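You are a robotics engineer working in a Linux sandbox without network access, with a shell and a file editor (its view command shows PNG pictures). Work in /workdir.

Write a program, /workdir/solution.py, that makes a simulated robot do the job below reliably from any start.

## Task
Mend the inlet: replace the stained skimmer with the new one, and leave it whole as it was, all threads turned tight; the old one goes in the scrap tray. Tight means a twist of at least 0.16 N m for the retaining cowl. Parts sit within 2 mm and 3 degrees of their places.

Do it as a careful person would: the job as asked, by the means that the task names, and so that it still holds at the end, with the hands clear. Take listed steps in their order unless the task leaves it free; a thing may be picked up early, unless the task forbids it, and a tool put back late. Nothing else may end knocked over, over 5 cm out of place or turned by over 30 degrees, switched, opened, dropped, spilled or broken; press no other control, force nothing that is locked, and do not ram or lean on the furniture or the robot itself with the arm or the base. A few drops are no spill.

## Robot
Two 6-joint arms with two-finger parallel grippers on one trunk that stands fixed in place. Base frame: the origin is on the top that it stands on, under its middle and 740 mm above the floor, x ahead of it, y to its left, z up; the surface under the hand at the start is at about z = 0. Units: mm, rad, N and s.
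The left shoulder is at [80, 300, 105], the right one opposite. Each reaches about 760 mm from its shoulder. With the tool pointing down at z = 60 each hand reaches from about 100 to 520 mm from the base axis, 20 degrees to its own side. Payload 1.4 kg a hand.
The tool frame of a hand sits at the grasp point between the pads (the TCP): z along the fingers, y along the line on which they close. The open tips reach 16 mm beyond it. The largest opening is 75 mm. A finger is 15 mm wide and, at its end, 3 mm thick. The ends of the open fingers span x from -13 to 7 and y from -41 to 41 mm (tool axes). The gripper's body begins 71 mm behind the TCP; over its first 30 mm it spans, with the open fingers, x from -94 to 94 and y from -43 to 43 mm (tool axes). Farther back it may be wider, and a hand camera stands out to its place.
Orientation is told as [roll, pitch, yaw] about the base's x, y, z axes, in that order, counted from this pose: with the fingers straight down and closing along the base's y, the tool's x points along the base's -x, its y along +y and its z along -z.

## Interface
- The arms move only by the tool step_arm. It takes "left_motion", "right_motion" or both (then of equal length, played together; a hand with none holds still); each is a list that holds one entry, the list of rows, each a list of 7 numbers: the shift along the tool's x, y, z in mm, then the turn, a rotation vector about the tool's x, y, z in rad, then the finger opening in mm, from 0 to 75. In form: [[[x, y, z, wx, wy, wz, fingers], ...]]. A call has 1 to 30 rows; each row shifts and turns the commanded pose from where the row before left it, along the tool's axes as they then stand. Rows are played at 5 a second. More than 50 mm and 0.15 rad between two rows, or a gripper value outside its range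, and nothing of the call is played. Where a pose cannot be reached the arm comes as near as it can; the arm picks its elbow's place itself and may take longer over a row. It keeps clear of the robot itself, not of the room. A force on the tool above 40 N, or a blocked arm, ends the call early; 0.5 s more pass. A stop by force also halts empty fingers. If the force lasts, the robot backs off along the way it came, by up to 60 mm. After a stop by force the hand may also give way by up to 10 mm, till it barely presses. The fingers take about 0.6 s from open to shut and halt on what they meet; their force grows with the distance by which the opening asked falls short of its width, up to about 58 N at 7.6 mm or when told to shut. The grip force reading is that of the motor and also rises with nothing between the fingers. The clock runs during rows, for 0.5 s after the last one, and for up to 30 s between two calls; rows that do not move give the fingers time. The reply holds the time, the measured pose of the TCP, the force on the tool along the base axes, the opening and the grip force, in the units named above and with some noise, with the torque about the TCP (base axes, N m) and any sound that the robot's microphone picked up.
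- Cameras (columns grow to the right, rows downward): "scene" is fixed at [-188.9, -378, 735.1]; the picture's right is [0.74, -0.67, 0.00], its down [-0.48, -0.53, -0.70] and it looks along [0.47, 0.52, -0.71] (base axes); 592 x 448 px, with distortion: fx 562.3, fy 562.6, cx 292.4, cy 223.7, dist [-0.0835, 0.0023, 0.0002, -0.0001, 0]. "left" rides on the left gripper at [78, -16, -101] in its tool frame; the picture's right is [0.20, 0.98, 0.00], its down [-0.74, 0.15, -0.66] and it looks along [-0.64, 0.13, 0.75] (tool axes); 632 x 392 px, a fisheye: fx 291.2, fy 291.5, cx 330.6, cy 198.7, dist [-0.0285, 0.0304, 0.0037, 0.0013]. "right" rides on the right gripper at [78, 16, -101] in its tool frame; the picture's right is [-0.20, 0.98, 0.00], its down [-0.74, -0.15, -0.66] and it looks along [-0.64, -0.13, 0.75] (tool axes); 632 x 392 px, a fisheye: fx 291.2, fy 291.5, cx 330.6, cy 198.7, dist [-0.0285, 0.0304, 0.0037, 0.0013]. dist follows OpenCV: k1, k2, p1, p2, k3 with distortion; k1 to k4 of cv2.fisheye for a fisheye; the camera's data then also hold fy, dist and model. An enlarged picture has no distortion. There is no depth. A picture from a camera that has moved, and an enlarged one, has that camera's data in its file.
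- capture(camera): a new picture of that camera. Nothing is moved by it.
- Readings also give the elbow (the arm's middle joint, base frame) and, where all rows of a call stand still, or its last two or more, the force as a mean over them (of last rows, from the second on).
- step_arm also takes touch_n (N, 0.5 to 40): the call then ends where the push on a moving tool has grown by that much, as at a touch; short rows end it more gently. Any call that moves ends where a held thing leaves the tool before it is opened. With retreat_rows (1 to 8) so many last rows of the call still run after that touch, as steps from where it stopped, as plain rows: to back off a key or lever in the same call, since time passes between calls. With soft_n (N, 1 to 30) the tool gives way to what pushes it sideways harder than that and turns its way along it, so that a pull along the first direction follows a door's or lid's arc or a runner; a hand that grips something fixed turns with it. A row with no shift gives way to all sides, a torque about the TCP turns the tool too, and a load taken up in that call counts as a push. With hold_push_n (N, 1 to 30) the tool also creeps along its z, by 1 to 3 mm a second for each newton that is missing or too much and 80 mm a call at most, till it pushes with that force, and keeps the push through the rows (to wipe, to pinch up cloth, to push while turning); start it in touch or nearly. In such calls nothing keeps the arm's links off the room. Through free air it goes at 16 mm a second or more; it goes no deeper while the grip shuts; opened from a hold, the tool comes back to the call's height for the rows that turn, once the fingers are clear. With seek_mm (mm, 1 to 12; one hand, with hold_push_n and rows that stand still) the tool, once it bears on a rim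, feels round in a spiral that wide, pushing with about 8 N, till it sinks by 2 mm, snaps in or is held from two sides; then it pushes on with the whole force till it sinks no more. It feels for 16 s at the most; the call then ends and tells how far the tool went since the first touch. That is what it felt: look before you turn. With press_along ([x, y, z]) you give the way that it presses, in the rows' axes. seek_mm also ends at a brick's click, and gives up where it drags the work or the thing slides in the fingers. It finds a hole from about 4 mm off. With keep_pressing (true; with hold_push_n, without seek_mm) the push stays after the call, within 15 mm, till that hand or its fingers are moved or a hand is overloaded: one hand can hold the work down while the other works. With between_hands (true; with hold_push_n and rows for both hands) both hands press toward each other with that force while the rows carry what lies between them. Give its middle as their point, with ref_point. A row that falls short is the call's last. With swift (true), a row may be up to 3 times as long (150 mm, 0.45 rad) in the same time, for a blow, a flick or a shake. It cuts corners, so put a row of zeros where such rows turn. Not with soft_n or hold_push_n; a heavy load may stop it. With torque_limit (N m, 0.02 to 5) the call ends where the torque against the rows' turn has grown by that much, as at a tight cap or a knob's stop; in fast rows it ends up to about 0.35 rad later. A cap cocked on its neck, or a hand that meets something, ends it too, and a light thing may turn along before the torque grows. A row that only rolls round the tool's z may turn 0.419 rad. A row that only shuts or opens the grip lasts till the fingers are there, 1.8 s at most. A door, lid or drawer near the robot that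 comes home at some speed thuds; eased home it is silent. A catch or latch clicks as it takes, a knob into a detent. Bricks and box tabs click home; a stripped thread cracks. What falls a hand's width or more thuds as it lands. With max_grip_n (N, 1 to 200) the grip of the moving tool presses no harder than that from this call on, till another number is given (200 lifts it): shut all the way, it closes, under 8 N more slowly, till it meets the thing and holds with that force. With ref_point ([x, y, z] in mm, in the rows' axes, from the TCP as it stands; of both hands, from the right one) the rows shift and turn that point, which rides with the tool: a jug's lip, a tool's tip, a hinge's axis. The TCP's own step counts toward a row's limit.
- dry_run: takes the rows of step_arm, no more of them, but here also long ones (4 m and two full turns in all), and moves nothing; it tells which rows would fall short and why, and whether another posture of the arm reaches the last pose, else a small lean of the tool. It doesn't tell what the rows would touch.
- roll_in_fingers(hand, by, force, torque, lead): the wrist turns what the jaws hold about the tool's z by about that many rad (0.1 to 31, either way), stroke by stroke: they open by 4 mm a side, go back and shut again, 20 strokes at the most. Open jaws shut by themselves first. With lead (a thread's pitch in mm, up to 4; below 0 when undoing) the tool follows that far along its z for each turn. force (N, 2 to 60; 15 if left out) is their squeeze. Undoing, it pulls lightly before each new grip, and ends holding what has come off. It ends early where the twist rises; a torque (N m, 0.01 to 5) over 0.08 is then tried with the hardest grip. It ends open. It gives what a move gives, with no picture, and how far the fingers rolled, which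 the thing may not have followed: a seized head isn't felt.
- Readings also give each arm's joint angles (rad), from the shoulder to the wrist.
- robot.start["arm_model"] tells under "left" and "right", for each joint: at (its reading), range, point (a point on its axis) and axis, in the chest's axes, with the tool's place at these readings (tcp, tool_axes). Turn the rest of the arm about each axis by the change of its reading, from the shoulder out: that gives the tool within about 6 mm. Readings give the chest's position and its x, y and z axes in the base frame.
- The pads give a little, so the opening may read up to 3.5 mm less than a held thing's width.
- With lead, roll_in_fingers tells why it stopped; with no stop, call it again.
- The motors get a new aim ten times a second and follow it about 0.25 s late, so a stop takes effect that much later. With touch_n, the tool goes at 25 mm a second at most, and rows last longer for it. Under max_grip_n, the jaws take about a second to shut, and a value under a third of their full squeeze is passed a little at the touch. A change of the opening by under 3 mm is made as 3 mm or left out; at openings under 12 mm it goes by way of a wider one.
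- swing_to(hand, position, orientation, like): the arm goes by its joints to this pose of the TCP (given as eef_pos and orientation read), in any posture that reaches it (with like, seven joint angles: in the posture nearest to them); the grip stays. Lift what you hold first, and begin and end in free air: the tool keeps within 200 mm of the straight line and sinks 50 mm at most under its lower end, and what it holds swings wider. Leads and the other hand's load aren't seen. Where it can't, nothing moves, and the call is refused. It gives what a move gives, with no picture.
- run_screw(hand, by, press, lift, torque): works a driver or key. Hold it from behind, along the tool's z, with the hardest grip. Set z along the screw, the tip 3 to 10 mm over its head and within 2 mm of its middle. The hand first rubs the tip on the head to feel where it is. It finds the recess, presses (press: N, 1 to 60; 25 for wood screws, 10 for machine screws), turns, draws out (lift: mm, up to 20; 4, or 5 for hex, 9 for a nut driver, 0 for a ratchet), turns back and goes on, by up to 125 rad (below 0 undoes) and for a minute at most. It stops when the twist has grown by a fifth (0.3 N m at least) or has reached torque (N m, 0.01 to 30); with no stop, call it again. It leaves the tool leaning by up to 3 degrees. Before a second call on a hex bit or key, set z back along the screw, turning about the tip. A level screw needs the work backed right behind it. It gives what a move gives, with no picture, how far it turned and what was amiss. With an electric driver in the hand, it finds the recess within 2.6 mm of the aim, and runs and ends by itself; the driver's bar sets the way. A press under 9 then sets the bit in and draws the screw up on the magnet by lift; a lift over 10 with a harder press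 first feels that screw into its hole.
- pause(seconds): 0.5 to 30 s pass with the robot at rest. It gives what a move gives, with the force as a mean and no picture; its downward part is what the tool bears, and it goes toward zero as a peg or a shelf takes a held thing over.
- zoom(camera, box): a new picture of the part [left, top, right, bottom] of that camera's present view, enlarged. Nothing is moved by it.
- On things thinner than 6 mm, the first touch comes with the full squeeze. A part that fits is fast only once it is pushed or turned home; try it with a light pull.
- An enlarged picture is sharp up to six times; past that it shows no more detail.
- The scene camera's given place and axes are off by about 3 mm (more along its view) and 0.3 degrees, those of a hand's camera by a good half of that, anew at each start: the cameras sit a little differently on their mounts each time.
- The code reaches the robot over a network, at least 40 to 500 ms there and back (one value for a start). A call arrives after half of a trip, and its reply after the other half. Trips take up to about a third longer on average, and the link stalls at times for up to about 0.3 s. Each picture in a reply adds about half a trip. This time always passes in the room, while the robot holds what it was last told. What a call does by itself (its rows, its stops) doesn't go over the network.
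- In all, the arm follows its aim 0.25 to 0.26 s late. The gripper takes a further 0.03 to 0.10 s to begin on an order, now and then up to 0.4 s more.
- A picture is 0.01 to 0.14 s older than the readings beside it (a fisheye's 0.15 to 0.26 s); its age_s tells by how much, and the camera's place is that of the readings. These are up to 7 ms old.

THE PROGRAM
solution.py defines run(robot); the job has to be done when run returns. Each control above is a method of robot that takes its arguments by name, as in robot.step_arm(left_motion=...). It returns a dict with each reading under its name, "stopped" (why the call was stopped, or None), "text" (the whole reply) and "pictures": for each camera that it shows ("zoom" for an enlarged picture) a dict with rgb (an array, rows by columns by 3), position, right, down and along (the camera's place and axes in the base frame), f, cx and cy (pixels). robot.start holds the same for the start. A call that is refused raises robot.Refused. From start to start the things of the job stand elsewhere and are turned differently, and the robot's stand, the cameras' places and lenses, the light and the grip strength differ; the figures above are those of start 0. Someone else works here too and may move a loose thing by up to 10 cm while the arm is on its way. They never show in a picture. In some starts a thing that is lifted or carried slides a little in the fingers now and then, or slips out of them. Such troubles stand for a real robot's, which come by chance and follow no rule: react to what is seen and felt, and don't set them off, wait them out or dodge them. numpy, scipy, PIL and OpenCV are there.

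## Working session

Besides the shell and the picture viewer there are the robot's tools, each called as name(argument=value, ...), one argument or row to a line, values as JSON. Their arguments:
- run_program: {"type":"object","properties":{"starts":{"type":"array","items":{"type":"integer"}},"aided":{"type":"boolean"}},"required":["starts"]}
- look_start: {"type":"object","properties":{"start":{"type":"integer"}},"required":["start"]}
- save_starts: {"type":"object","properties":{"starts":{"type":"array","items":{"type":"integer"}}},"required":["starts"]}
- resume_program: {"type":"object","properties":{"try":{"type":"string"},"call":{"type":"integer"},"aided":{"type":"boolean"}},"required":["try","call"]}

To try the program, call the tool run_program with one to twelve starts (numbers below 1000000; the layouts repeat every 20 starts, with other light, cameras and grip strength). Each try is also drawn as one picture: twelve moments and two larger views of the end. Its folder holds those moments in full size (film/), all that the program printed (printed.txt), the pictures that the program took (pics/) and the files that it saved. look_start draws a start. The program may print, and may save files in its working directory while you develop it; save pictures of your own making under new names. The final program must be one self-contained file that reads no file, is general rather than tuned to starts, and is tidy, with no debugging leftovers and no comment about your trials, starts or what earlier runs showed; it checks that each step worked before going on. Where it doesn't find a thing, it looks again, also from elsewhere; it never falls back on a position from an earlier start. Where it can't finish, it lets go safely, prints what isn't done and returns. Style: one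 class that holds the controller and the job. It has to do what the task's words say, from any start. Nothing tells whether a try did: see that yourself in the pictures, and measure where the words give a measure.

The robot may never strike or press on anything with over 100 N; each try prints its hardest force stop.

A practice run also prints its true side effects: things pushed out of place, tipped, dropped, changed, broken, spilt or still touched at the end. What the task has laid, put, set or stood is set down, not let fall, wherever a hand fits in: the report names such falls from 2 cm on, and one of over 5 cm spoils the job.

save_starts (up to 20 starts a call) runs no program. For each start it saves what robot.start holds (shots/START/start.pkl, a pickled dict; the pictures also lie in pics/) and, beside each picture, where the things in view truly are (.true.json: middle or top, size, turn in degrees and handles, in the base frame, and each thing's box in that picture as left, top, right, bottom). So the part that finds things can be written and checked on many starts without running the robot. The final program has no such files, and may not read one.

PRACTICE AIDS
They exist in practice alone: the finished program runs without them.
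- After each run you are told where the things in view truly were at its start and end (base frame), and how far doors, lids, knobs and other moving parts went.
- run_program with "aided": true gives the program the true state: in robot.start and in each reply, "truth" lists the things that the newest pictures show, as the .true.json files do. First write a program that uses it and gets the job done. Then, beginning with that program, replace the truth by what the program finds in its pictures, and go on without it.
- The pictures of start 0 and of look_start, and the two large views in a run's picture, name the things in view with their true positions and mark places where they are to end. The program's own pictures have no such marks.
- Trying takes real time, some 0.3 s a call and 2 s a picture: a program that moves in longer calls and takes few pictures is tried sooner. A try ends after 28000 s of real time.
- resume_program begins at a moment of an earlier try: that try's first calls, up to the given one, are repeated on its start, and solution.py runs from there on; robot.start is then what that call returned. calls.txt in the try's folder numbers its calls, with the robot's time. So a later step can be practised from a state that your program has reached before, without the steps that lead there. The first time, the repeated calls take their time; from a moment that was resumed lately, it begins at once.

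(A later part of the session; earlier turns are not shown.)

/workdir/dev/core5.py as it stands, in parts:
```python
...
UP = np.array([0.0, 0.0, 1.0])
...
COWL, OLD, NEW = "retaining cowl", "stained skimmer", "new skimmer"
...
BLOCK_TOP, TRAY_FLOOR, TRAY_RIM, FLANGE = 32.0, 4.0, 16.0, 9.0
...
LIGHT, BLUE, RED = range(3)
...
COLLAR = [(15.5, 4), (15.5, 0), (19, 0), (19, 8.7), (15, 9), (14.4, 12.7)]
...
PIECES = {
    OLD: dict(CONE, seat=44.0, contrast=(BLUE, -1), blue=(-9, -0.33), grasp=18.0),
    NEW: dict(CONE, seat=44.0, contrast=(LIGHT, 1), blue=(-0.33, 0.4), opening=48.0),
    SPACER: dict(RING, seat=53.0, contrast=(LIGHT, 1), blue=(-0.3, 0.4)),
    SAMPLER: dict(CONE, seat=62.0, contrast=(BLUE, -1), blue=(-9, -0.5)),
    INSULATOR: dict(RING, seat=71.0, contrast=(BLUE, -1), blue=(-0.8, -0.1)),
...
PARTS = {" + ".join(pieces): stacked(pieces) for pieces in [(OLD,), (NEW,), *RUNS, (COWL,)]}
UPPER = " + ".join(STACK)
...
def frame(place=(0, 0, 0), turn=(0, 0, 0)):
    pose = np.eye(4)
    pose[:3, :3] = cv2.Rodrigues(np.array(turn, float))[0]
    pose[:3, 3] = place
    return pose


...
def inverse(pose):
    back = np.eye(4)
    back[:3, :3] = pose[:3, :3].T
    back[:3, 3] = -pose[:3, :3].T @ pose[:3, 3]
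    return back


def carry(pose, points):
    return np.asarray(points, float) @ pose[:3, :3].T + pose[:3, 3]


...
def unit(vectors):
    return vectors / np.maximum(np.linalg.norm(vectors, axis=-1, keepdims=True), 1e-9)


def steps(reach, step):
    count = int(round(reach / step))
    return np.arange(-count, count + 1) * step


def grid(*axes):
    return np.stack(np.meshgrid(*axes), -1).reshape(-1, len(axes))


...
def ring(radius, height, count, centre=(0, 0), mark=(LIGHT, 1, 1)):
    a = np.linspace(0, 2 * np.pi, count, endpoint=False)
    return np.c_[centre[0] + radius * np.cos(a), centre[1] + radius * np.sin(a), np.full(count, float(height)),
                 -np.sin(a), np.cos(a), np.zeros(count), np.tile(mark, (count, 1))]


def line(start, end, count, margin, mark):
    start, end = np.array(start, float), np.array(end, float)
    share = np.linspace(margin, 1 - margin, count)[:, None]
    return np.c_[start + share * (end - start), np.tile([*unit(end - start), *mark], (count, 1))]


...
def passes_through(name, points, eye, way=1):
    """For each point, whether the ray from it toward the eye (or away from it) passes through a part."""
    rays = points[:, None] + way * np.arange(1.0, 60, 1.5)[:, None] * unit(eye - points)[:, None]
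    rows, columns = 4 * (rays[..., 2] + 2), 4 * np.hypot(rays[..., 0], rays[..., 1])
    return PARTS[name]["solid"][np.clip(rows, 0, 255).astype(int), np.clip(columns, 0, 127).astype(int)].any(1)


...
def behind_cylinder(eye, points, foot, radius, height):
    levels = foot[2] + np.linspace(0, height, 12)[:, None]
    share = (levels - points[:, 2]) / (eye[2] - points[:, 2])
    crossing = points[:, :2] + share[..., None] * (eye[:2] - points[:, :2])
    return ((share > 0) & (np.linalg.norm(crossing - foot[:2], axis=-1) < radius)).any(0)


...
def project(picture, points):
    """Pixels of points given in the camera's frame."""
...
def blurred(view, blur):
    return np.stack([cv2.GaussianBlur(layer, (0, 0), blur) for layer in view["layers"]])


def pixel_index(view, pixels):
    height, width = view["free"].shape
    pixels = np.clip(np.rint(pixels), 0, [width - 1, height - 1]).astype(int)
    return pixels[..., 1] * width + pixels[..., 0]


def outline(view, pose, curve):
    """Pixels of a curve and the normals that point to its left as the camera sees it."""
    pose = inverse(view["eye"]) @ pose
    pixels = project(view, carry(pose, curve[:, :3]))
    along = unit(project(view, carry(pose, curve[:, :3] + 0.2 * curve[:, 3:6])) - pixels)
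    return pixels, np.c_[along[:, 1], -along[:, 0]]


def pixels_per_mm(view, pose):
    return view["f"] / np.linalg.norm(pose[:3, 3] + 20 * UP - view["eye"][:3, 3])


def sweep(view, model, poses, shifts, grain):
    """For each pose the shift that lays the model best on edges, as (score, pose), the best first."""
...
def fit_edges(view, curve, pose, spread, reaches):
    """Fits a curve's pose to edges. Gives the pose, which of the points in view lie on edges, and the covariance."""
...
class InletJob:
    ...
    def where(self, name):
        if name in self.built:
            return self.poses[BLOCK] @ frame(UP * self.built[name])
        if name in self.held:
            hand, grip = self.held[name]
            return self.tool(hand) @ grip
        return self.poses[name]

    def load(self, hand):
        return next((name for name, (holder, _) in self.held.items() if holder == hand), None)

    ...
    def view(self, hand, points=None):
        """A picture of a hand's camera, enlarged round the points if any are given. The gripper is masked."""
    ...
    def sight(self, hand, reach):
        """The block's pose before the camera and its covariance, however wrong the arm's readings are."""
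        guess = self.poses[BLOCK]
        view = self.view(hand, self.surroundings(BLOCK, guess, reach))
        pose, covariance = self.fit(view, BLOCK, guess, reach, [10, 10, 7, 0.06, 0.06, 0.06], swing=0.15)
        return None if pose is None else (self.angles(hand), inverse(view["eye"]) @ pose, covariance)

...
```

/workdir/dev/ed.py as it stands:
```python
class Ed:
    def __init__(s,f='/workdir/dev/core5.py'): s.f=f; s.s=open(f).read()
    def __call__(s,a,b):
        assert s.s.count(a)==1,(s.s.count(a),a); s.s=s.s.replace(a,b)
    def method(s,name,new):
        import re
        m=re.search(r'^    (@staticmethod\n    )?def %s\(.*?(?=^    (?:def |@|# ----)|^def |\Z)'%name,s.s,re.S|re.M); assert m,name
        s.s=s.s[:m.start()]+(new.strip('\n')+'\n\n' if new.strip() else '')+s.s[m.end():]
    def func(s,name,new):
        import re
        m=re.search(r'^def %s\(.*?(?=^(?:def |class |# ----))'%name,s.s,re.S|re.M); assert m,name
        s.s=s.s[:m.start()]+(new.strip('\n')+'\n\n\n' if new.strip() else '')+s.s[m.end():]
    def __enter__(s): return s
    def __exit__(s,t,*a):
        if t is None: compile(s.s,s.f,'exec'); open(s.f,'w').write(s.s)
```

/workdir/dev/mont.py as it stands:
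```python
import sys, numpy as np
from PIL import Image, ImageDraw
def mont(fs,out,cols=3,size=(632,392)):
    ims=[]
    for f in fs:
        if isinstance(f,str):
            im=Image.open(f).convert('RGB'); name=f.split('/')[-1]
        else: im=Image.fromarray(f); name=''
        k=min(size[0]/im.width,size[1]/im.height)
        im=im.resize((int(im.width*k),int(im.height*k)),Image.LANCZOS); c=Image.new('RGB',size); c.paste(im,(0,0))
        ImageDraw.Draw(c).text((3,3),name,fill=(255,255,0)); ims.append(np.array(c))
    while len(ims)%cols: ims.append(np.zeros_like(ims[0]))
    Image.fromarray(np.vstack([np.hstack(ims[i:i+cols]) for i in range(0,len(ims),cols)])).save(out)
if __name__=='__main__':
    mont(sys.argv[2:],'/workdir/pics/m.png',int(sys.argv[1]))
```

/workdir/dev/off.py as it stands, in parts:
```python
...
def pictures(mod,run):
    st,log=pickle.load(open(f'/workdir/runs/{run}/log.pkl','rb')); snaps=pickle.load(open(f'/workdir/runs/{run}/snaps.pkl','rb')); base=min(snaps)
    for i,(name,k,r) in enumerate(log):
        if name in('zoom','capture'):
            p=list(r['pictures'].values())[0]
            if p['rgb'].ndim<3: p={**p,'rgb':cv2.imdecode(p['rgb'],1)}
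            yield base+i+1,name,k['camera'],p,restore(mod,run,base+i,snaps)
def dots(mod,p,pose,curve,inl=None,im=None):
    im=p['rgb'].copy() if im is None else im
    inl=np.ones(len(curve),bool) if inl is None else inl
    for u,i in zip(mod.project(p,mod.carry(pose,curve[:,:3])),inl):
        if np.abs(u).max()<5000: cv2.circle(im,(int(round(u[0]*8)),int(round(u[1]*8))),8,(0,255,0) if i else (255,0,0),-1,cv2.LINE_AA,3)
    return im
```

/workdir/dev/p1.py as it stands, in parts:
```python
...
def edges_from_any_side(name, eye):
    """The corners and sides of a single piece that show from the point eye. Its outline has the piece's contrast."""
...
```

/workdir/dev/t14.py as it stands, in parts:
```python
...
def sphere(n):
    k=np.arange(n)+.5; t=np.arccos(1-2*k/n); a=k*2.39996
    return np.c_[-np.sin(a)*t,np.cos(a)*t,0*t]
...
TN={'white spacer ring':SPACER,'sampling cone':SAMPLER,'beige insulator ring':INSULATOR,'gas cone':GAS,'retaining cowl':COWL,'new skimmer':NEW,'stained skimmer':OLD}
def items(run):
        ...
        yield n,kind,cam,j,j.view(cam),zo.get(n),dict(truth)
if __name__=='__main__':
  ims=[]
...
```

View /workdir/pics/m.png

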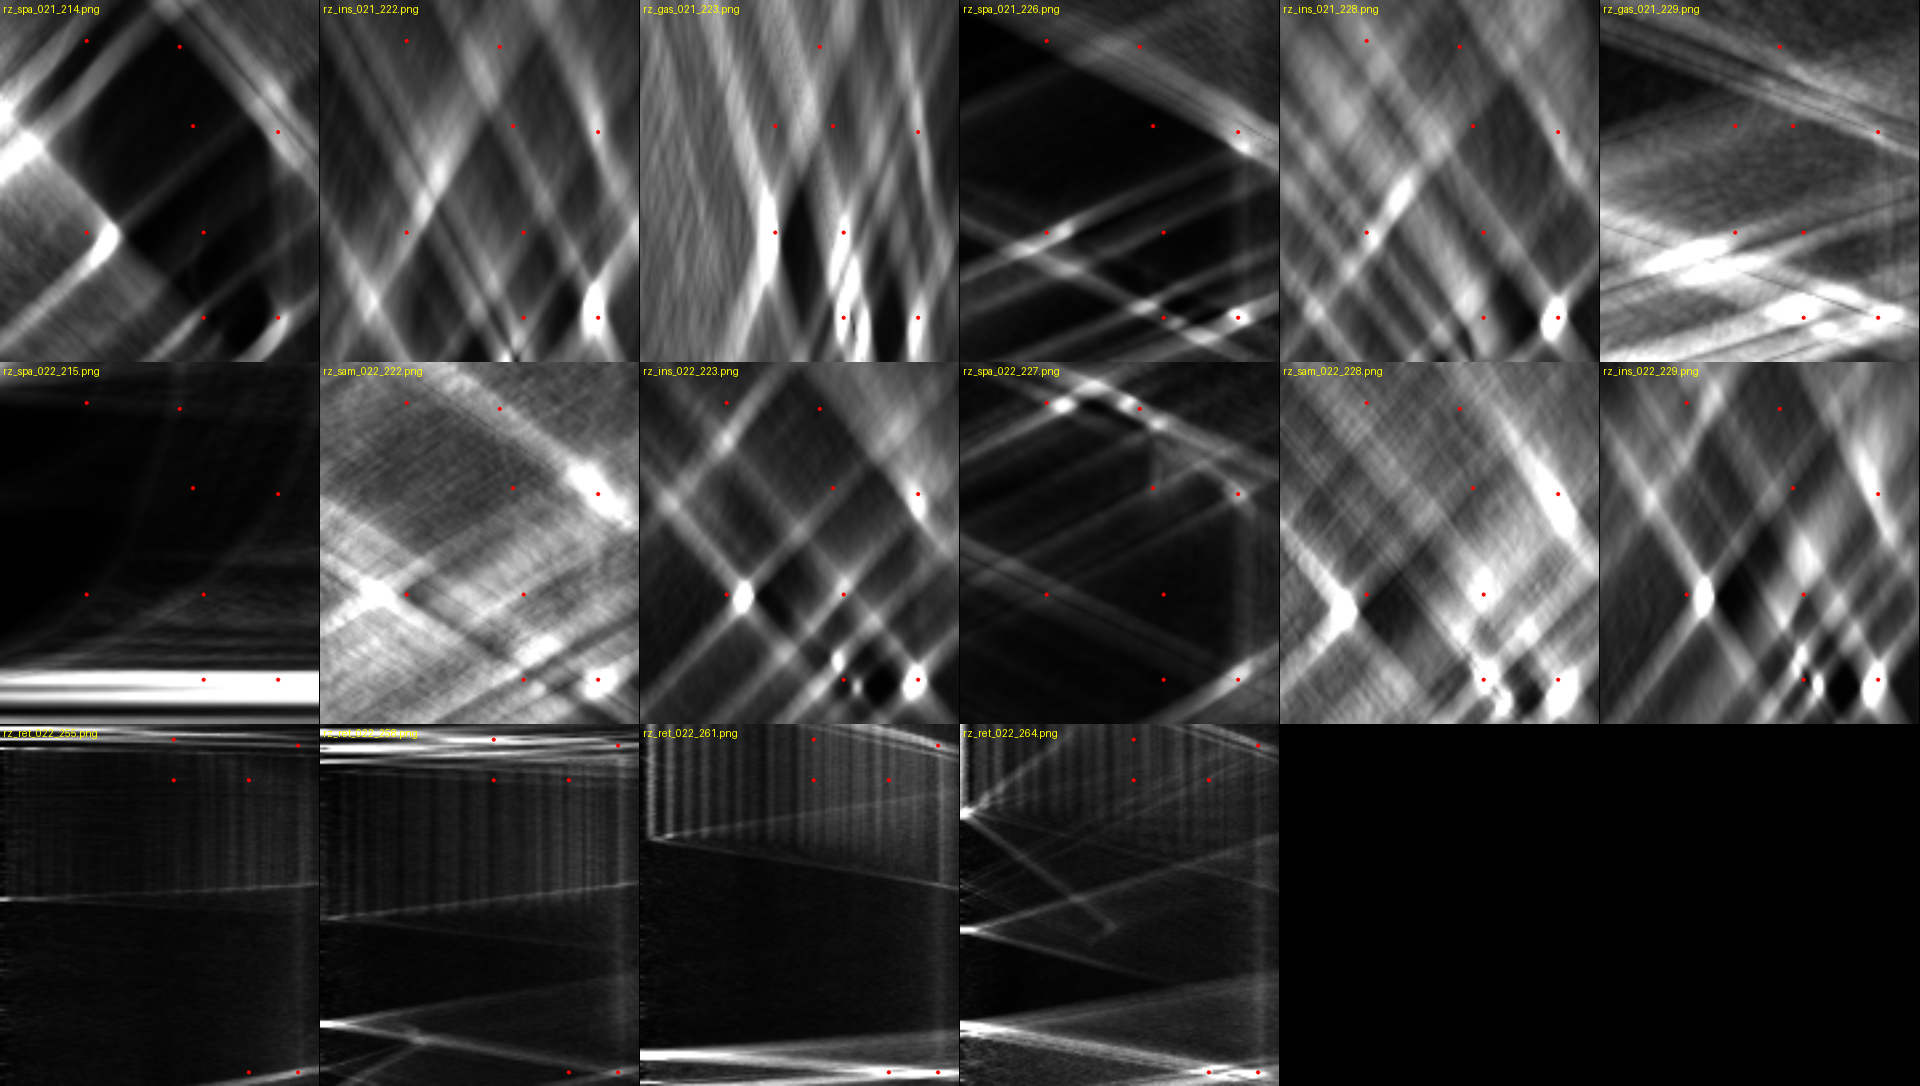

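```bash
cd /workdir/dev; cat > p2.py <<'EOF'
from ed import Ed
with Ed() as rep:
    rep('COLLAR = [(15.5, 4), (15.5, 0), (19, 0), (19, 8.7), (15, 9), (14.4, 12.7)]','COLLAR = [(15.4, 4.3), (15.3, 1), (16.2, 0), (18.9, 0), (19, 8.7), (15.1, 9), (15.1, 11.8), (13.9, 12.9)]')
    rep('[(10, 4), *COLLAR, (10, 13)]','[(10.9, 4.3), *COLLAR, (10.9, 12.9)]')
    rep('[(0, 20), (10, 4), *COLLAR, (10, 13), (0, 22.5)]','[(0, 20), (8.8, 13), (8.8, 4.3), *COLLAR, (10, 12.9), (0, 22.5)]')
    rep('[(1.5, 28), (12.3, 9), (12.3, 4), *COLLAR, (2.4, 28.5)]','[(1.5, 28), (12, 13), (12, 4.3), *COLLAR, (2.4, 28.5)]')
    rep('[(15.7, 50), (22.5, 50), (22.5, 0), (27, 0), (27, 56), (15.7, 57)]','[(15.7, 50), (23, 50), (23, 0), (27, 0), (27, 55.4), (25.2, 57), (15.7, 57)]')
    rep('def middle(name):','''def faces_of(name, eye):
    """Rings along the middles of those faces of a part that show from the point eye, each with its piece's number."""
    rings = []
    for number, piece in enumerate(PARTS[name]["pieces"]):
        section = np.array(PIECES[piece]["section"], float) + [0, FLANGE * number]
        for start, end in zip(section, np.roll(section, -1, 0)):
            length, outward = np.linalg.norm(end - start), unit(end - start)[::-1] * [1, -1]
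            for radius, height in np.linspace(start, end, int(length / 2.6) + 2 if length > 2.6 else 0)[1:-1]:
                curve = np.c_[ring(radius, height, int(radius), mark=(LIGHT, 0, -1)), np.full(int(radius), number)]
                normals = unit(curve[:, :3] * [1, 1, 0]) * outward[0] + UP * outward[1]
                rings.append(curve[(normals * unit(eye - curve[:, :3])).sum(1) * length > 1.8])
    curve = np.vstack(rings)
    return curve[~passes_through(name, curve[:, :3], eye)]


def middle(name):''')
EOF
python3 p2.py; cat > t17.py <<'EOF'
from t14 import *
def rate(view,name,pose,grain=0.45,sc=0.07):
    eye=carry(inverse(pose),view['eye'][:3,3]); blur=max(.8,.6*grain*pixels_per_mm(view,pose))
    key=round(blur,1)
    if key not in view.setdefault('g',{}): view['g'][key]=[s.reshape(-1) for s in np.gradient(blurred(view,key),axis=(1,2))*(cv2.erode(view['free'],np.ones((7,7),np.uint8))*key)]
    down,right=view['g'][key]; out=[]
    for curve in (edges_from_any_side(name,eye),faces_of(name,eye)):
        px,nm=outline(view,pose,curve); i=pixel_index(view,px); fr=view['free'].ravel()[i]>0; idx=i+curve[:,6].astype(int)*view['free'].size
        s=right[idx]*nm[:,0]+down[idx]*nm[:,1]
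        out.append(np.tanh(np.where(curve[:,7]==0,np.abs(s),s*curve[:,7])/sc)[fr].mean() if fr.any() else 0)
    L=view['layers']; col=[np.median(L[k].ravel()[i[fr]]) if fr.any() else 0 for k in (0,1)]
    return out[0],out[1],fr.mean(),col
def cands(view,name,centre,reach=10.):
    model=lambda pose: edges_from_any_side(name,carry(inverse(pose),view['eye'][:3,3]))
    poses=[frame(centre,t)@frame(-middle(name)) for t in sphere(400)]
    along=unit(centre-view['eye'][:3,3]); across=unit(np.cross(along,view['eye'][:3,1]))
    shifts=grid(steps(reach,1.2),steps(reach,1.2))@np.array([across,np.cross(along,across)])
    out=[]; tried=[]
    for sc,pose in sweep(view,model,poses,shifts,1.2):
        if any(pose[:3,2]@o[:3,2]>.96 for o in tried): continue
        tried.append(pose)
        if len(tried)>16: break
        for reaches in ((2.0,1.2),(0.8,0.4,0)):
            pose,oe,cov=fit_edges(view,model(pose),pose,np.array([4,4,4,.12,.12,1e-4]),np.array(reaches)*pixels_per_mm(view,pose))
        out.append((sc,oe.mean(),pose))
    return out
if __name__=='__main__':
  res=[]
  for run in sys.argv[1:]:
    for n,kind,cam,j,v,z,truth in items(run):
        if z:
            t=truth[z]; name=TN[z]; c=np.array(t['centre'])+[0,3,0]
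            if v['free'].ravel()[pixel_index(v,project(v,carry(inverse(v['eye']),c)))]==0: continue
            res.append((run,n,name,t,v,cands(v,name,c)))
  pickle.dump(res,open('/tmp/cands.pkl','wb'))
EOF
python3 t17.py 021_start40 022_start40; cat > t18.py <<'EOF'
from t17 import *
res=pickle.load(open('/tmp/cands.pkl','rb'))
for run,n,name,t,v,cs in res:
    rows=[]
    for sc,sh,pose in cs:
        e,f,fr,col=rate(v,name,pose,float(sys.argv[1]),float(sys.argv[2])); tl=np.degrees(np.arccos(np.clip(pose[2,2],-1,1))); c=carry(pose,UP*PIECES[name]['tiers'][-1][1]/2)-t['centre']
        rows.append((e-f,e,f,sh,tl,abs(tl-t['tilt'])<9 and np.linalg.norm(c-[-2,4.5,0])<7,col,fr))
    rows.sort(key=lambda r:-r[0])
    g=[r for r in rows if r[5]]; b=[r for r in rows if not r[5]]
    fm=lambda r:'%.2f (%.2f-%.2f sh %.2f) t%3.0f col %.1f %.2f fr %.1f'%(*r[:5],*r[6],r[7])
    print(run[:3],n,name[:4],'%3d'%t['tilt'],'GOOD',fm(g[0]) if g else '-'*52,'| BAD',fm(b[0]), '' if g and g[0][0]>b[0][0] else '<<<')
EOF
python3 t18.py 0.45 0.07
```

```text
021 214 spac 146 GOOD 0.52 (0.60-0.08 sh 0.58) t145 col 5.4 0.02 fr 1.0 | BAD 0.44 (0.59-0.15 sh 0.41) t 36 col 5.4 0.02 fr 1.0 
021 215 samp 146 GOOD 0.12 (0.39-0.27 sh 0.30) t147 col 5.2 -0.06 fr 1.0 | BAD 0.21 (0.43-0.22 sh 0.27) t 38 col 4.4 0.02 fr 1.0 <<<
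021 220 spac 146 GOOD ---------------------------------------------------- | BAD 0.25 (0.50-0.25 sh 0.33) t 84 col 4.3 -0.39 fr 0.9 <<<
021 221 samp 146 GOOD ---------------------------------------------------- | BAD 0.33 (0.49-0.16 sh 0.34) t 63 col 4.5 -0.94 fr 0.7 <<<
021 222 insu   0 GOOD 0.45 (0.57-0.12 sh 0.70) t  0 col 4.9 -0.28 fr 1.0 | BAD 0.18 (0.30-0.12 sh 0.18) t 50 col 5.2 -0.21 fr 1.0 
021 223 gas  128 GOOD ---------------------------------------------------- | BAD 0.35 (0.59-0.23 sh 0.49) t140 col 3.8 0.16 fr 1.0 <<<
021 226 spac 146 GOOD 0.41 (0.60-0.19 sh 0.32) t145 col 5.4 0.02 fr 1.0 | BAD 0.34 (0.54-0.21 sh 0.31) t 35 col 5.4 0.02 fr 1.0 
021 227 samp 146 GOOD 0.24 (0.44-0.20 sh 0.31) t154 col 4.9 -0.04 fr 1.0 | BAD 0.21 (0.38-0.16 sh 0.21) t 34 col 5.4 0.02 fr 1.0 
021 228 insu   0 GOOD 0.53 (0.64-0.11 sh 0.77) t  0 col 4.5 -0.19 fr 1.0 | BAD 0.31 (0.54-0.23 sh 0.51) t180 col 4.4 -0.20 fr 1.0 
021 229 gas  128 GOOD 0.43 (0.71-0.28 sh 0.67) t127 col 3.8 0.15 fr 1.0 | BAD 0.26 (0.49-0.23 sh 0.39) t117 col 4.1 0.12 fr 1.0 
021 232 spac 146 GOOD ---------------------------------------------------- | BAD 0.24 (0.47-0.24 sh 0.25) t 71 col 5.5 0.00 fr 0.9 <<<
021 233 samp 146 GOOD 0.18 (0.50-0.31 sh 0.31) t151 col 5.3 0.01 fr 0.9 | BAD 0.13 (0.45-0.32 sh 0.28) t 39 col 5.4 0.01 fr 0.9 
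021 234 insu   0 GOOD ---------------------------------------------------- | BAD 0.13 (0.32-0.19 sh 0.20) t132 col 5.4 0.07 fr 1.0 <<<
022 215 spac  57 GOOD 0.52 (0.67-0.15 sh 0.60) t 57 col 5.5 0.03 fr 1.0 | BAD 0.32 (0.46-0.15 sh 0.37) t123 col 5.6 0.02 fr 1.0 
022 216 samp 146 GOOD 0.61 (0.87-0.26 sh 0.77) t148 col 4.3 -1.00 fr 0.8 | BAD 0.33 (0.56-0.23 sh 0.40) t 12 col 4.0 -1.01 fr 0.7 
022 222 samp 146 GOOD 0.46 (0.81-0.35 sh 0.62) t148 col 3.7 -1.01 fr 1.0 | BAD 0.25 (0.64-0.38 sh 0.44) t 33 col 3.8 -0.99 fr 1.0 
022 223 insu 180 GOOD 0.54 (0.64-0.11 sh 0.81) t180 col 4.6 -0.30 fr 1.0 | BAD 0.30 (0.48-0.18 sh 0.47) t  0 col 4.9 -0.29 fr 1.0 
022 224 gas  128 GOOD ---------------------------------------------------- | BAD 0.32 (0.53-0.21 sh 0.50) t 67 col 4.5 0.18 fr 1.0 <<<
022 227 spac  57 GOOD 0.56 (0.74-0.18 sh 0.66) t 57 col 5.2 0.03 fr 1.0 | BAD 0.40 (0.55-0.15 sh 0.35) t 84 col 5.5 0.04 fr 1.0 
022 228 samp 146 GOOD 0.61 (0.86-0.24 sh 0.77) t147 col 4.0 -0.96 fr 1.0 | BAD 0.31 (0.64-0.33 sh 0.45) t126 col 4.0 -0.96 fr 1.0 
022 229 insu 180 GOOD 0.19 (0.43-0.24 sh 0.35) t173 col 5.1 -0.24 fr 1.0 | BAD 0.32 (0.50-0.18 sh 0.54) t  1 col 4.9 -0.22 fr 1.0 <<<
022 230 gas  128 GOOD ---------------------------------------------------- | BAD 0.20 (0.45-0.25 sh 0.40) t119 col 3.6 0.12 fr 0.9 <<<
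022 233 spac  57 GOOD ---------------------------------------------------- | BAD 0.38 (0.50-0.12 sh 0.44) t 62 col 5.5 0.03 fr 1.0 <<<
022 234 samp 146 GOOD ---------------------------------------------------- | BAD 0.10 (0.31-0.21 sh 0.29) t 72 col 3.9 0.03 fr 1.0 <<<
022 255 reta  90 GOOD 0.64 (0.80-0.16 sh 0.67) t 90 col 5.1 0.93 fr 1.0 | BAD 0.22 (0.52-0.30 sh 0.45) t105 col 5.1 0.96 fr 0.9 
022 258 reta  90 GOOD 0.61 (0.77-0.16 sh 0.66) t 90 col 5.2 0.95 fr 0.8 | BAD 0.26 (0.58-0.32 sh 0.51) t 65 col 5.1 0.95 fr 0.8 
022 261 reta  90 GOOD 0.56 (0.77-0.21 sh 0.57) t 90 col 5.0 0.88 fr 1.0 | BAD 0.38 (0.50-0.13 sh 0.43) t102 col 5.1 0.87 fr 1.0 
```

```bash
cd /workdir/dev; cat > p3.py <<'EOF'
from ed import Ed
with Ed() as rep:
    a=rep.s.index('def passes_through('); b=rep.s.index('def behind_cylinder(')
    rep.s=rep.s[:a]+'''def middle(name):
    return UP * PARTS[name]["tiers"][0][1] / 2


def passes_through(name, points, eye, way=1):
    """For each point, whether the ray from it toward the eye (or away from it) passes through a part."""
    rays = points[:, None] + way * np.arange(1.0, 50, 1.5)[:, None] * unit(eye - points)[:, None]
    rows, columns = 4 * (rays[..., 2] + 2), 4 * np.hypot(rays[..., 0], rays[..., 1])
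    return PARTS[name]["solid"][np.clip(rows, 0, 255).astype(int), np.clip(columns, 0, 127).astype(int)].any(1)


@cache
def face_rings(piece):
    """Rings along the middles of a piece's faces, and their normals. Their weight below zero says that no edge is there."""
    rings, normals, section = [], [], np.array(PIECES[piece]["section"], float)
    for start, end in zip(section, np.roll(section, -1, 0)):
        length, (sideways, upward) = np.linalg.norm(end - start), unit(end - start)[::-1] * [1, -1]
        for radius, height in np.linspace(start, end, int(length ** 0.6) + 2)[1:-1] if length > 2.5 else []:
            rings.append(ring(radius, height, int(radius), mark=(LIGHT, 0, -1)))
            normals.append((unit(rings[-1][:, :3] * [1, 1, 0]) * sideways + UP * upward) * min(length, 6))
    return np.vstack(rings), np.vstack(normals)


def faces_of(name, eye, piece):
    """The face rings of one of a part's pieces that show from the point eye."""
    curve, normals = face_rings(piece)
    curve = curve + np.r_[UP * FLANGE * PARTS[name]["pieces"].index(piece), np.zeros(6)]
    curve = curve[(normals * unit(eye - curve[:, :3])).sum(1) > 1.6]
    return curve[~passes_through(name, curve[:, :3], eye)]


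@cache
def corner_rings(piece):
    knurl = [line(point, point + 18 * UP, 2, 0.1, (LIGHT, 0, 1)) for point in ring(27, 35, 24)[:, :3] if piece == COWL]
    return np.vstack(knurl + [ring(radius, height, int(1.5 * radius), mark=(LIGHT, 0, 1)) for radius, height in PIECES[piece]["section"]])


def looks_of(piece, eye):
    """The edges and faces of a piece that show from the point eye, on whichever side that is."""
    section, curves = PIECES[piece]["section"], [corner_rings(piece)]
    for (radius, height), (next_radius, next_height) in zip(section, section[1:]):
        if next_height > height + 5:
            cosine = (radius + (next_radius - radius) * (eye[2] - height) / (next_height - height)) / (np.hypot(*eye[:2]) + 1e-9)
            for side in (1, -1) if abs(cosine) < 1 else ():
                flank = frame(turn=UP * (np.arctan2(eye[1], eye[0]) + side * np.arccos(cosine)))
                ends = carry(flank, [[radius, 0, height], [next_radius, 0, next_height]])
                curves.append(line(*ends, int((next_height - height) / 3), 0.15, (LIGHT, 0, 1)))
    curve = np.vstack(curves)
    curve = curve[~passes_through(piece, curve[:, :3], eye)]
    if PIECES[piece]["contrast"][0] == BLUE:
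        rim = ~passes_through(piece, curve[:, :3], eye, -1) & (np.hypot(curve[:, 0], curve[:, 1]) > 0.6 * PIECES[piece]["tiers"][0][0])
        inward = np.sign((np.cross(eye - curve[:, :3], curve[:, 3:6]) * (middle(piece) - curve[:, :3])).sum(1))
        curve[rim, 6], curve[rim, 7] = BLUE, inward[rim] * PIECES[piece]["contrast"][1]
    return np.vstack([curve, faces_of(piece, eye, piece)])


'''+rep.s[b:]
    rep('from contextlib import suppress\n','from contextlib import suppress\nfrom functools import cache\n')
    rep('''        score = np.tanh(np.where(curve[:, 7] == 0, np.abs(slope), slope * curve[:, 7])).mean(1)
''','''        edge = curve[:, 8] > 0
        weights = np.where(edge, 1 / edge.sum(), -1 / max(1, (~edge).sum()))
        score = np.tanh(np.where(curve[:, 7] == 0, np.abs(slope), slope * curve[:, 7])) @ weights
''')
    rep('''    along = unit(guess[:3, 3] + 20 * UP - view["eye"][:3, 3])
    across = unit(np.cross(along, view["eye"][:3, 1]))
    axes = np.array([across, np.cross(along, across), along])
''','''    axes = sight_axes(view, guess[:3, 3] + 20 * UP)
''')
    rep('def sweep(','''def sight_axes(view, place):
    """Two directions across the line of sight to a place, and the one along it."""
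    along = unit(place - view["eye"][:3, 3])
    across = unit(np.cross(along, view["eye"][:3, 1]))
    return np.array([across, np.cross(along, across), along])


def sweep(''')
    rep('class InletJob:','''def sweep_turned(view, piece, pose, turns, shifts, grain):
    """Sweeps a piece that is turned about its middle, shifting it across and along the line of sight."""
    centre = frame(middle(piece))
    poses = [pose @ centre @ frame(turn=turn) @ inverse(centre) for turn in turns]
    shifts = shifts @ sight_axes(view, carry(pose, middle(piece)))
    return sweep(view, lambda at: looks_of(piece, carry(inverse(at), view["eye"][:3, 3])), poses, shifts, grain)


def polish(view, piece, pose, reach):
    """The score and pose of a piece that lies about like this, within reach."""
    for swing, span, depth, grain in ((0.14, reach, 0, 0.9), (0.05, 0.9, 6, 0.45), (0.025, 0.3, 3, 0.45)):
        turns = grid(steps(swing, min(swing, 0.07)), steps(swing, min(swing, 0.07)), [0])
        step = min(grain, span / 2)
        score, pose = sweep_turned(view, piece, pose, turns, grid(steps(span, step), steps(span, step), steps(depth, 1.5)), grain)[0]
    return score, pose


def tumbled(view, piece, centre, reach):
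    """Scores and poses, the best first, of a piece that lies in any way with its middle within reach of a place."""
    number = np.arange(400) + 0.5
    turns = np.arccos(1 - number / 200)[:, None] * np.c_[np.cos(2.4 * number), np.sin(2.4 * number), 0 * number]
    rough = []
    for _, pose in sweep_turned(view, piece, frame(centre - middle(piece)), turns, grid(steps(reach, 1.2), steps(reach, 1.2), [0]), 1.1):
        if len(rough) < 8 and all(pose[:3, 2] @ other[:3, 2] < 0.96 for other in rough):
            rough.append(pose)
    return sorted((polish(view, piece, pose, 1.8) for pose in rough), key=lambda item: -item[0])


def colour(view, name, pose, piece):
    """The median of each picture layer over the faces that show of one of a part's pieces."""
    pose = inverse(view["eye"]) @ pose
    index = pixel_index(view, project(view, carry(pose, faces_of(name, inverse(pose)[:3, 3], piece)[:, :3])))
    index = index[view["free"].ravel()[index] > 0]
    return np.median(view["layers"].reshape(3, -1)[:, index], axis=1) if len(index) else np.full(3, np.nan)


class InletJob:''')
EOF
python3 p3.py; cat > t17.py <<'EOF'
from t14 import items,TN,M,dots,mont,sys,np,pickle,time,cv2
from core5 import *
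from multiprocessing import Pool
def job(a):
    run,n,name,t,v,c=a; t0=time.time(); cs=tumbled(v,name,c,12.); rows=[]
    for sc,pose in cs:
        tl=np.degrees(np.arccos(np.clip(pose[2,2],-1,1))); d=carry(pose,UP*PIECES[name]['tiers'][-1][1]/2)-t['centre']
        rows.append((sc,tl,*colour(v,name,pose,name)[:2],abs(tl-t['tilt'])<9 and np.linalg.norm(d-[-2,4.5,0])<7))
    g=[r for r in rows if r[4]]; b=[r for r in rows if not r[4]] or [(0,)*5]; fm=lambda r:'%.2f t%3.0f col %.1f %5.2f'%r[:4]
    pose=cs[0][1]; cur=looks_of(name,carry(inverse(pose),v['eye'][:3,3])); f='/tmp/o_%s_%d.jpg'%(run[:3],n); cv2.imwrite(f,dots(M,v,inverse(v['eye'])@pose,cur,cur[:,8]>0)[...,::-1])
    return ' '.join([run[:3],str(n),name[:4],'%3d'%t['tilt'],'GOOD',fm(g[0]) if g else '-'*23,'| BAD',fm(b[0]), '' if g and g[0][0]>b[0][0] else '<<<','%.1fs'%(time.time()-t0)]),f
if __name__=='__main__':
  res=[]; rng=np.random.default_rng(0)
  for run in sys.argv[1:]:
    for n,kind,cam,j,v,z,truth in items(run):
        if z:
            t=truth[z]; name=TN[z]; c=np.array(t['centre'])+[-2,4,0]
            if v['free'].ravel()[pixel_index(v,project(v,carry(inverse(v['eye']),c)))]==0: continue
            res.append((run,n,name,t,v,c+rng.uniform(-4,4,3)))
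  out=Pool(4).map(job,res); print('\n'.join(o[0] for o in out)); mont.mont([o[1] for o in out],'/workdir/pics/m.png',7,(280,280))
EOF
nproc; OMP_NUM_THREADS=1 python3 t17.py 021_start40 022_start40
```

```text
2
021 214 spac 146 GOOD ----------------------- | BAD 0.47 t 36 col 5.4  0.02 <<< 8.1s
021 215 samp 146 GOOD ----------------------- | BAD 0.24 t 81 col 4.6  0.05 <<< 11.1s
021 220 spac 146 GOOD ----------------------- | BAD 0.38 t 65 col 4.6  0.00 <<< 9.0s
021 221 samp 146 GOOD ----------------------- | BAD 0.40 t 65 col 4.5 -0.93 <<< 11.0s
021 222 insu   0 GOOD 0.58 t  2 col 5.1 -0.28 | BAD 0.28 t 42 col 5.1 -0.27  10.3s
021 223 gas  128 GOOD 0.49 t129 col 4.6  0.17 | BAD 0.39 t143 col 4.6  0.16  9.4s
021 226 spac 146 GOOD 0.56 t145 col 5.4  0.02 | BAD 0.38 t119 col 5.4  0.02  9.1s
021 227 samp 146 GOOD 0.25 t153 col 5.1 -0.01 | BAD 0.30 t140 col 5.5  0.00 <<< 10.9s
021 228 insu   0 GOOD 0.64 t  0 col 5.3 -0.17 | BAD 0.23 t 35 col 4.9 -0.13  7.9s
021 229 gas  128 GOOD 0.44 t128 col 3.7  0.14 | BAD 0.35 t 56 col 4.5  0.12  8.3s
021 232 spac 146 GOOD ----------------------- | BAD 0.39 t 35 col 5.5  0.01 <<< 9.4s
021 233 samp 146 GOOD ----------------------- | BAD 0.25 t 75 col 4.8  0.02 <<< 11.4s
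021 234 insu   0 GOOD 0.27 t  3 col 5.2 -0.17 | BAD 0.26 t 44 col 5.4 -0.08  10.3s
022 215 spac  57 GOOD 0.54 t 59 col 5.5  0.03 | BAD 0.37 t 75 col 5.6  0.01  8.8s
022 216 samp 146 GOOD 0.46 t147 col 4.3 -1.01 | BAD 0.26 t 17 col 4.3 -1.02  9.5s
022 221 spac  57 GOOD 0.42 t 57 col 5.1  0.05 | BAD 0.30 t112 col 5.3  0.04  7.3s
022 222 samp 146 GOOD 0.48 t145 col 3.8 -1.06 | BAD 0.35 t106 col 4.6  0.08  12.1s
022 223 insu 180 GOOD 0.66 t179 col 4.9 -0.30 | BAD 0.31 t  1 col 5.1 -0.29  10.6s
022 224 gas  128 GOOD ----------------------- | BAD 0.42 t 65 col 4.4  0.17 <<< 9.0s
022 227 spac  57 GOOD 0.54 t 57 col 5.4  0.03 | BAD 0.42 t 84 col 5.4  0.04  10.2s
022 228 samp 146 GOOD 0.64 t146 col 4.0 -0.97 | BAD 0.36 t117 col 4.1 -0.96  9.9s
022 229 insu 180 GOOD 0.64 t179 col 5.1 -0.22 | BAD 0.32 t 69 col 5.1 -0.20  10.7s
022 230 gas  128 GOOD 0.26 t125 col 3.7  0.15 | BAD 0.31 t 59 col 4.6  0.06 <<< 9.2s
022 233 spac  57 GOOD 0.40 t 63 col 5.5  0.03 | BAD 0.38 t119 col 5.5  0.03  9.8s
022 234 samp 146 GOOD ----------------------- | BAD 0.29 t145 col 3.6 -0.98 <<< 6.4s
022 255 reta  90 GOOD 0.48 t 92 col 5.1  0.96 | BAD 0.19 t122 col 5.1  0.97  11.2s
022 258 reta  90 GOOD 0.52 t 93 col 5.0  0.95 | BAD 0.42 t100 col 5.2  0.96  9.9s
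022 261 reta  90 GOOD 0.67 t 90 col 5.1  0.91 | BAD 0.45 t 80 col 5.1  0.91  10.2s
```

```bash
cd /workdir/dev; cat > t19.py <<'EOF'
import re,glob,sys; from off import *; import core5 as M; from core5 import *
from multiprocessing import Pool
NM={'stack of ':UPPER,'stained s':OLD,'new skimm':NEW,'retaining':COWL}
def ren(j):
    for d in (j.poses,j.built,j.held):
        for k in list(d): d[UPPER if k.startswith('stack of') else k]=d.pop(k)
def foot(view,pose,dz):
    pose=pose@frame(UP*dz); eye=carry(inverse(pose),view['eye'][:3,3])
    e=ring(19,0,90,mark=(LIGHT,0,1)); e=e[unit(e[:,:2])@unit(eye[:2])>.6]
    f=np.vstack([ring(19,h,90,mark=(LIGHT,0,-1)) for h in (2.5,4.5,6.5)]); f=f[unit(f[:,:2])@unit(eye[:2])>.6]
    sh=grid([0],[0],steps(1.,.33))
    a=sweep(view,lambda p:e,[pose],sh,.5)[0][0]; b=sweep(view,lambda p:np.vstack([e,f]),[pose],sh,.5)[0][0]
    return a,b
def job(run):
    fits={}
    for l in open(f'/workdir/runs/{run}/dev.txt'):
        m=re.match(r'#(\d+) t\d+ +fit (.{9}) ok \S+ \[(.*?)\]',l)
        if m and m[2] in NM: fits[int(m[1])]=(NM[m[2]],np.array(m[3].split(),float))
    out=[]
    for n,kind,cam,p,j in pictures(M,run):
        if n in fits and cam!='scene' and n<400:
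            name,pl=fits[n]
            if name==COWL and n%3: continue
            ren(j); j.call=lambda name,**k:{'pictures':{'zoom':p,cam:p}}; v=j.view(cam)
            pose,oe,_=fit_edges(v,j.model(v,name)(frame(pl)),frame(pl),np.array([1,1,1,.02,.02,1e-4]),(4,3,3))
            out.append((run,n,name,name in j.held,pl,{pc:colour(v,name,pose,pc) for pc in PARTS[name]['pieces']},(foot(v,pose,0),foot(v,pose,-9)) if name==UPPER else None,oe.mean()))
    return out
if __name__=='__main__':
    runs=[r.split('/')[-1] for r in sorted(glob.glob('/workdir/runs/020_*')+glob.glob('/workdir/runs/019_*'))]
    res=sum(Pool(2).map(job,runs),[]); pickle.dump(res,open('/tmp/col.pkl','wb'))
EOF
OMP_NUM_THREADS=1 python3 t19.py 2>&1 | tail -5; python3 - <<'EOF'
import pickle,numpy as np,sys
sys.path.insert(0,'/workdir/dev')
from core5 import *
np.set_printoptions(precision=2,suppress=True,linewidth=200)
res=pickle.load(open('/tmp/col.pkl','rb'))
for pc in PIECES:
    a=np.array([r[5][pc] for r in res if pc in r[5]]); print(pc,len(a),'nan',np.isnan(a[:,0]).sum(),*[np.nanpercentile(a[:,k],[0,1,10,50,90,99,100]) for k in range(3)],sep='\n   ' if 0 else ' ')
for lab,f in (('held low',lambda r:r[3] and r[4][2]<15),('held high',lambda r:r[3] and r[4][2]>15),('standing',lambda r:not r[3])):
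    a=np.array([np.ravel(r[6]) for r in res if r[6] and f(r)]); print(lab,len(a)); print(np.percentile(a,[0,1,10,50,90,99,100],axis=0).T)
EOF
```

```text
stained skimmer 90 nan 0 [3.56 3.74 3.93 4.1  4.23 4.3  4.37] [-0.73 -0.72 -0.7  -0.63 -0.55 -0.52 -0.51] [0.18 0.19 0.21 0.24 0.28 0.29 0.3 ]
new skimmer 242 nan 0 [3.89 4.09 4.19 4.42 5.07 5.45 5.56] [-0.19 -0.18 -0.12  0.    0.08  0.11  0.12] [-0.08 -0.07 -0.06 -0.02  0.05  0.09  0.1 ]
spacer ring 334 nan 0 [4.84 4.94 5.11 5.29 5.49 5.59 5.6 ] [-0.22 -0.2  -0.15 -0.01  0.04  0.08  0.1 ] [-0.06 -0.06 -0.04 -0.01  0.06  0.1   0.11]
sampling cone 334 nan 0 [3.7  3.76 3.87 4.19 4.5  5.12 5.29] [-0.92 -0.92 -0.81 -0.66 -0.07  0.12  0.2 ] [-0.1  -0.07  0.03  0.15  0.23  0.27  0.27]
insulator ring 334 nan 0 [4.13 4.18 4.34 4.67 4.95 5.3  5.36] [-0.53 -0.5  -0.43 -0.31  0.07  0.16  0.17] [-0.08 -0.07 -0.03  0.08  0.14  0.18  0.21]
gas cone 334 nan 0 [3.37 3.49 3.64 3.89 4.16 5.31 5.36] [-0.11 -0.11 -0.04  0.09  0.15  0.19  0.2 ] [-0.1  -0.09 -0.08 -0.05  0.03  0.08  0.08]
retaining cowl 231 nan 0 [3.95 4.02 4.26 4.51 4.73 4.8  4.97] [0.51 0.52 0.62 0.74 0.86 0.93 0.98] [-0.44 -0.43 -0.38 -0.31 -0.25 -0.18 -0.18]
held low 57
[[ 1.    1.    1.    1.    1.    1.    1.  ]
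 [ 0.79  0.8   0.83  0.85  0.88  0.89  0.89]
 [ 0.11  0.12  0.15  0.19  0.3   0.34  0.34]
 [-0.27 -0.26 -0.24 -0.14  0.05  0.06  0.06]]
held high 156
[[ 0.42  0.53  0.76  0.97  1.    1.    1.  ]
 [ 0.37  0.44  0.68  0.86  0.92  0.95  0.96]
 [ 0.12  0.14  0.2   0.54  0.75  0.99  1.  ]
 [-0.52 -0.48 -0.37  0.01  0.42  0.5   0.51]]
standing 121
[[ 0.33  0.33  0.64  1.    1.    1.    1.  ]
 [-0.04 -0.01  0.5   0.78  0.83  0.85  0.89]
 [ 0.04  0.04  0.05  0.09  0.53  0.72  0.75]
 [-0.08 -0.07 -0.05 -0.03  0.28  0.47  0.48]]
```

```bash
cd /workdir/dev; cat > t20.py <<'EOF'
import pickle,numpy as np,sys
from core5 import *
np.set_printoptions(precision=2,suppress=True,linewidth=200)
res=pickle.load(open('/tmp/col.pkl','rb'))
res=[r for r in res if not (r[0]=='020_start46' and r[1]>215)]
print([(r[0][:3]+r[0][9:],r[1],r[4][2]) for r in res if SAMPLER in r[5] and r[5][SAMPLER][1]>-.35][:40])
EOF
python3 t20.py
```

```text
[('01923', 192, np.float64(-0.3)), ('01924', 191, np.float64(0.3)), ('01927', 208, np.float64(0.4)), ('01928', 198, np.float64(1.1)), ('01929', 189, np.float64(0.5)), ('01930', 203, np.float64(0.8)), ('01931', 190, np.float64(0.1)), ('01932', 206, np.float64(0.3)), ('01932', 208, np.float64(0.8)), ('01934', 231, np.float64(0.5)), ('01934', 234, np.float64(1.0)), ('01935', 202, np.float64(0.8)), ('01936', 190, np.float64(0.4)), ('02022', 193, np.float64(1.9)), ('02022', 196, np.float64(1.8)), ('02031', 199, np.float64(-0.1)), ('02031', 202, np.float64(-0.4)), ('02034', 206, np.float64(-0.2)), ('02034', 209, np.float64(0.9)), ('02040', 198, np.float64(0.4)), ('02041', 199, np.float64(1.6)), ('02042', 210, np.float64(1.7)), ('02045', 202, np.float64(1.1)), ('02046', 205, np.float64(0.8)), ('02053', 224, np.float64(0.8)), ('02057', 201, np.float64(1.8)), ('02057',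 204, np.float64(1.8)), ('02058', 214, np.float64(1.0)), ('02059', 204, np.float64(0.7))]
```

```bash
cd /workdir/dev; grep "^#19[6-9] \|^#20[0-3] " ../runs/020_start40/dev.txt | cut -c1-150; python3 -c "
import mont
mont.mont(['../runs/020_start40/s0198.jpg','../runs/020_start57/s0201.jpg','../runs/020_start57/s0204.jpg','../runs/020_start40/s0200.jpg'],'/workdir/pics/m.png',4,(400,400))"
```

```text
#196 t334   . 9 rows  l [142.3 -72.5  90.7] [-0.2  0.   2.6] F [-0.9, 1.4, -0.7] -0.02 w 53.8 0.1 q1.28
#197 t334   . 2 rows  l [143.3 -72.1  86. ] [0.4 0.  2.6] F [-0.3, 0.0, 0.2] 0.01 w 53.8 0.0 q1.28
#198 t334   fit stack of  ok 0.85/151 [145.  -71.2   0.4] d [ 1.6  0.4 -1. ] tilt 0.6 yaw 2.7
#199 t338   . 8 rows touch_n=13.4 l [145.3 -70.   30.6] [-0.  -0.2  2.9] F [0.4, -0.9, -0.4] -0.01 w 53.8 0.1 q1.06
#200 t339   . 2 rows touch_n=13.4 l [145.4 -70.9  30.7] [-0.  -0.2  2.8] F [0.0, 1.0, 0.8] 0.01 w 53.8 0.0 q1.06
#201 t339   fit stack of  ok 0.92/162 [144.7 -71.5   0.9] d [-0.3 -0.2  0.6] tilt 0.7 yaw 2.7
#202 t341   . 3 rows touch_n=13.4 l [144.2 -72.   18.2] [0.4 0.1 2.8] F [0.4, -0.2, -0.1] 0.0 w 53.8 0.1 q1.03
#203 t341   fit stack of  ok 0.88/153 [143.4 -71.8   1.2] d [-1.3 -0.4  0.3] tilt 0.8 yaw 2.7Traceback (most recent call last):
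  File "<string>", line 3, in <module>
    mont.mont(['../runs/020_start40/s0198.jpg','../runs/020_start57/s0201.jpg','../runs/020_start57/s0204.jpg','../runs/020_start40/s0200.jpg'],'/workdir/pics/m.png',4,(400,400))
    ~~~~~~~~~^^^^^^^^^^^^^^^^^^^^^^^^^^^^^^^^^^^^^^^^^^^^^^^^^^^^^^^^^^^^^^^^^^^^^^^^^^^^^^^^^^^^^^^^^^^^^^^^^^^^^^^^^^^^^^^^^^^^^^^^^^^^^^^^^^^^^^^^^^^^^^^^^^^^^^^^^^^^^^^^^^^^^
  File "/workdir/dev/mont.py", line 7, in mont
    im=Image.open(f).convert('RGB'); name=f.split('/')[-1]
       ~~~~~~~~~~^^^
    fp = builtins.open(filename, "rb")
FileNotFoundError: [Errno 2] No such file or directory: '../runs/020_start40/s0200.jpg'
```

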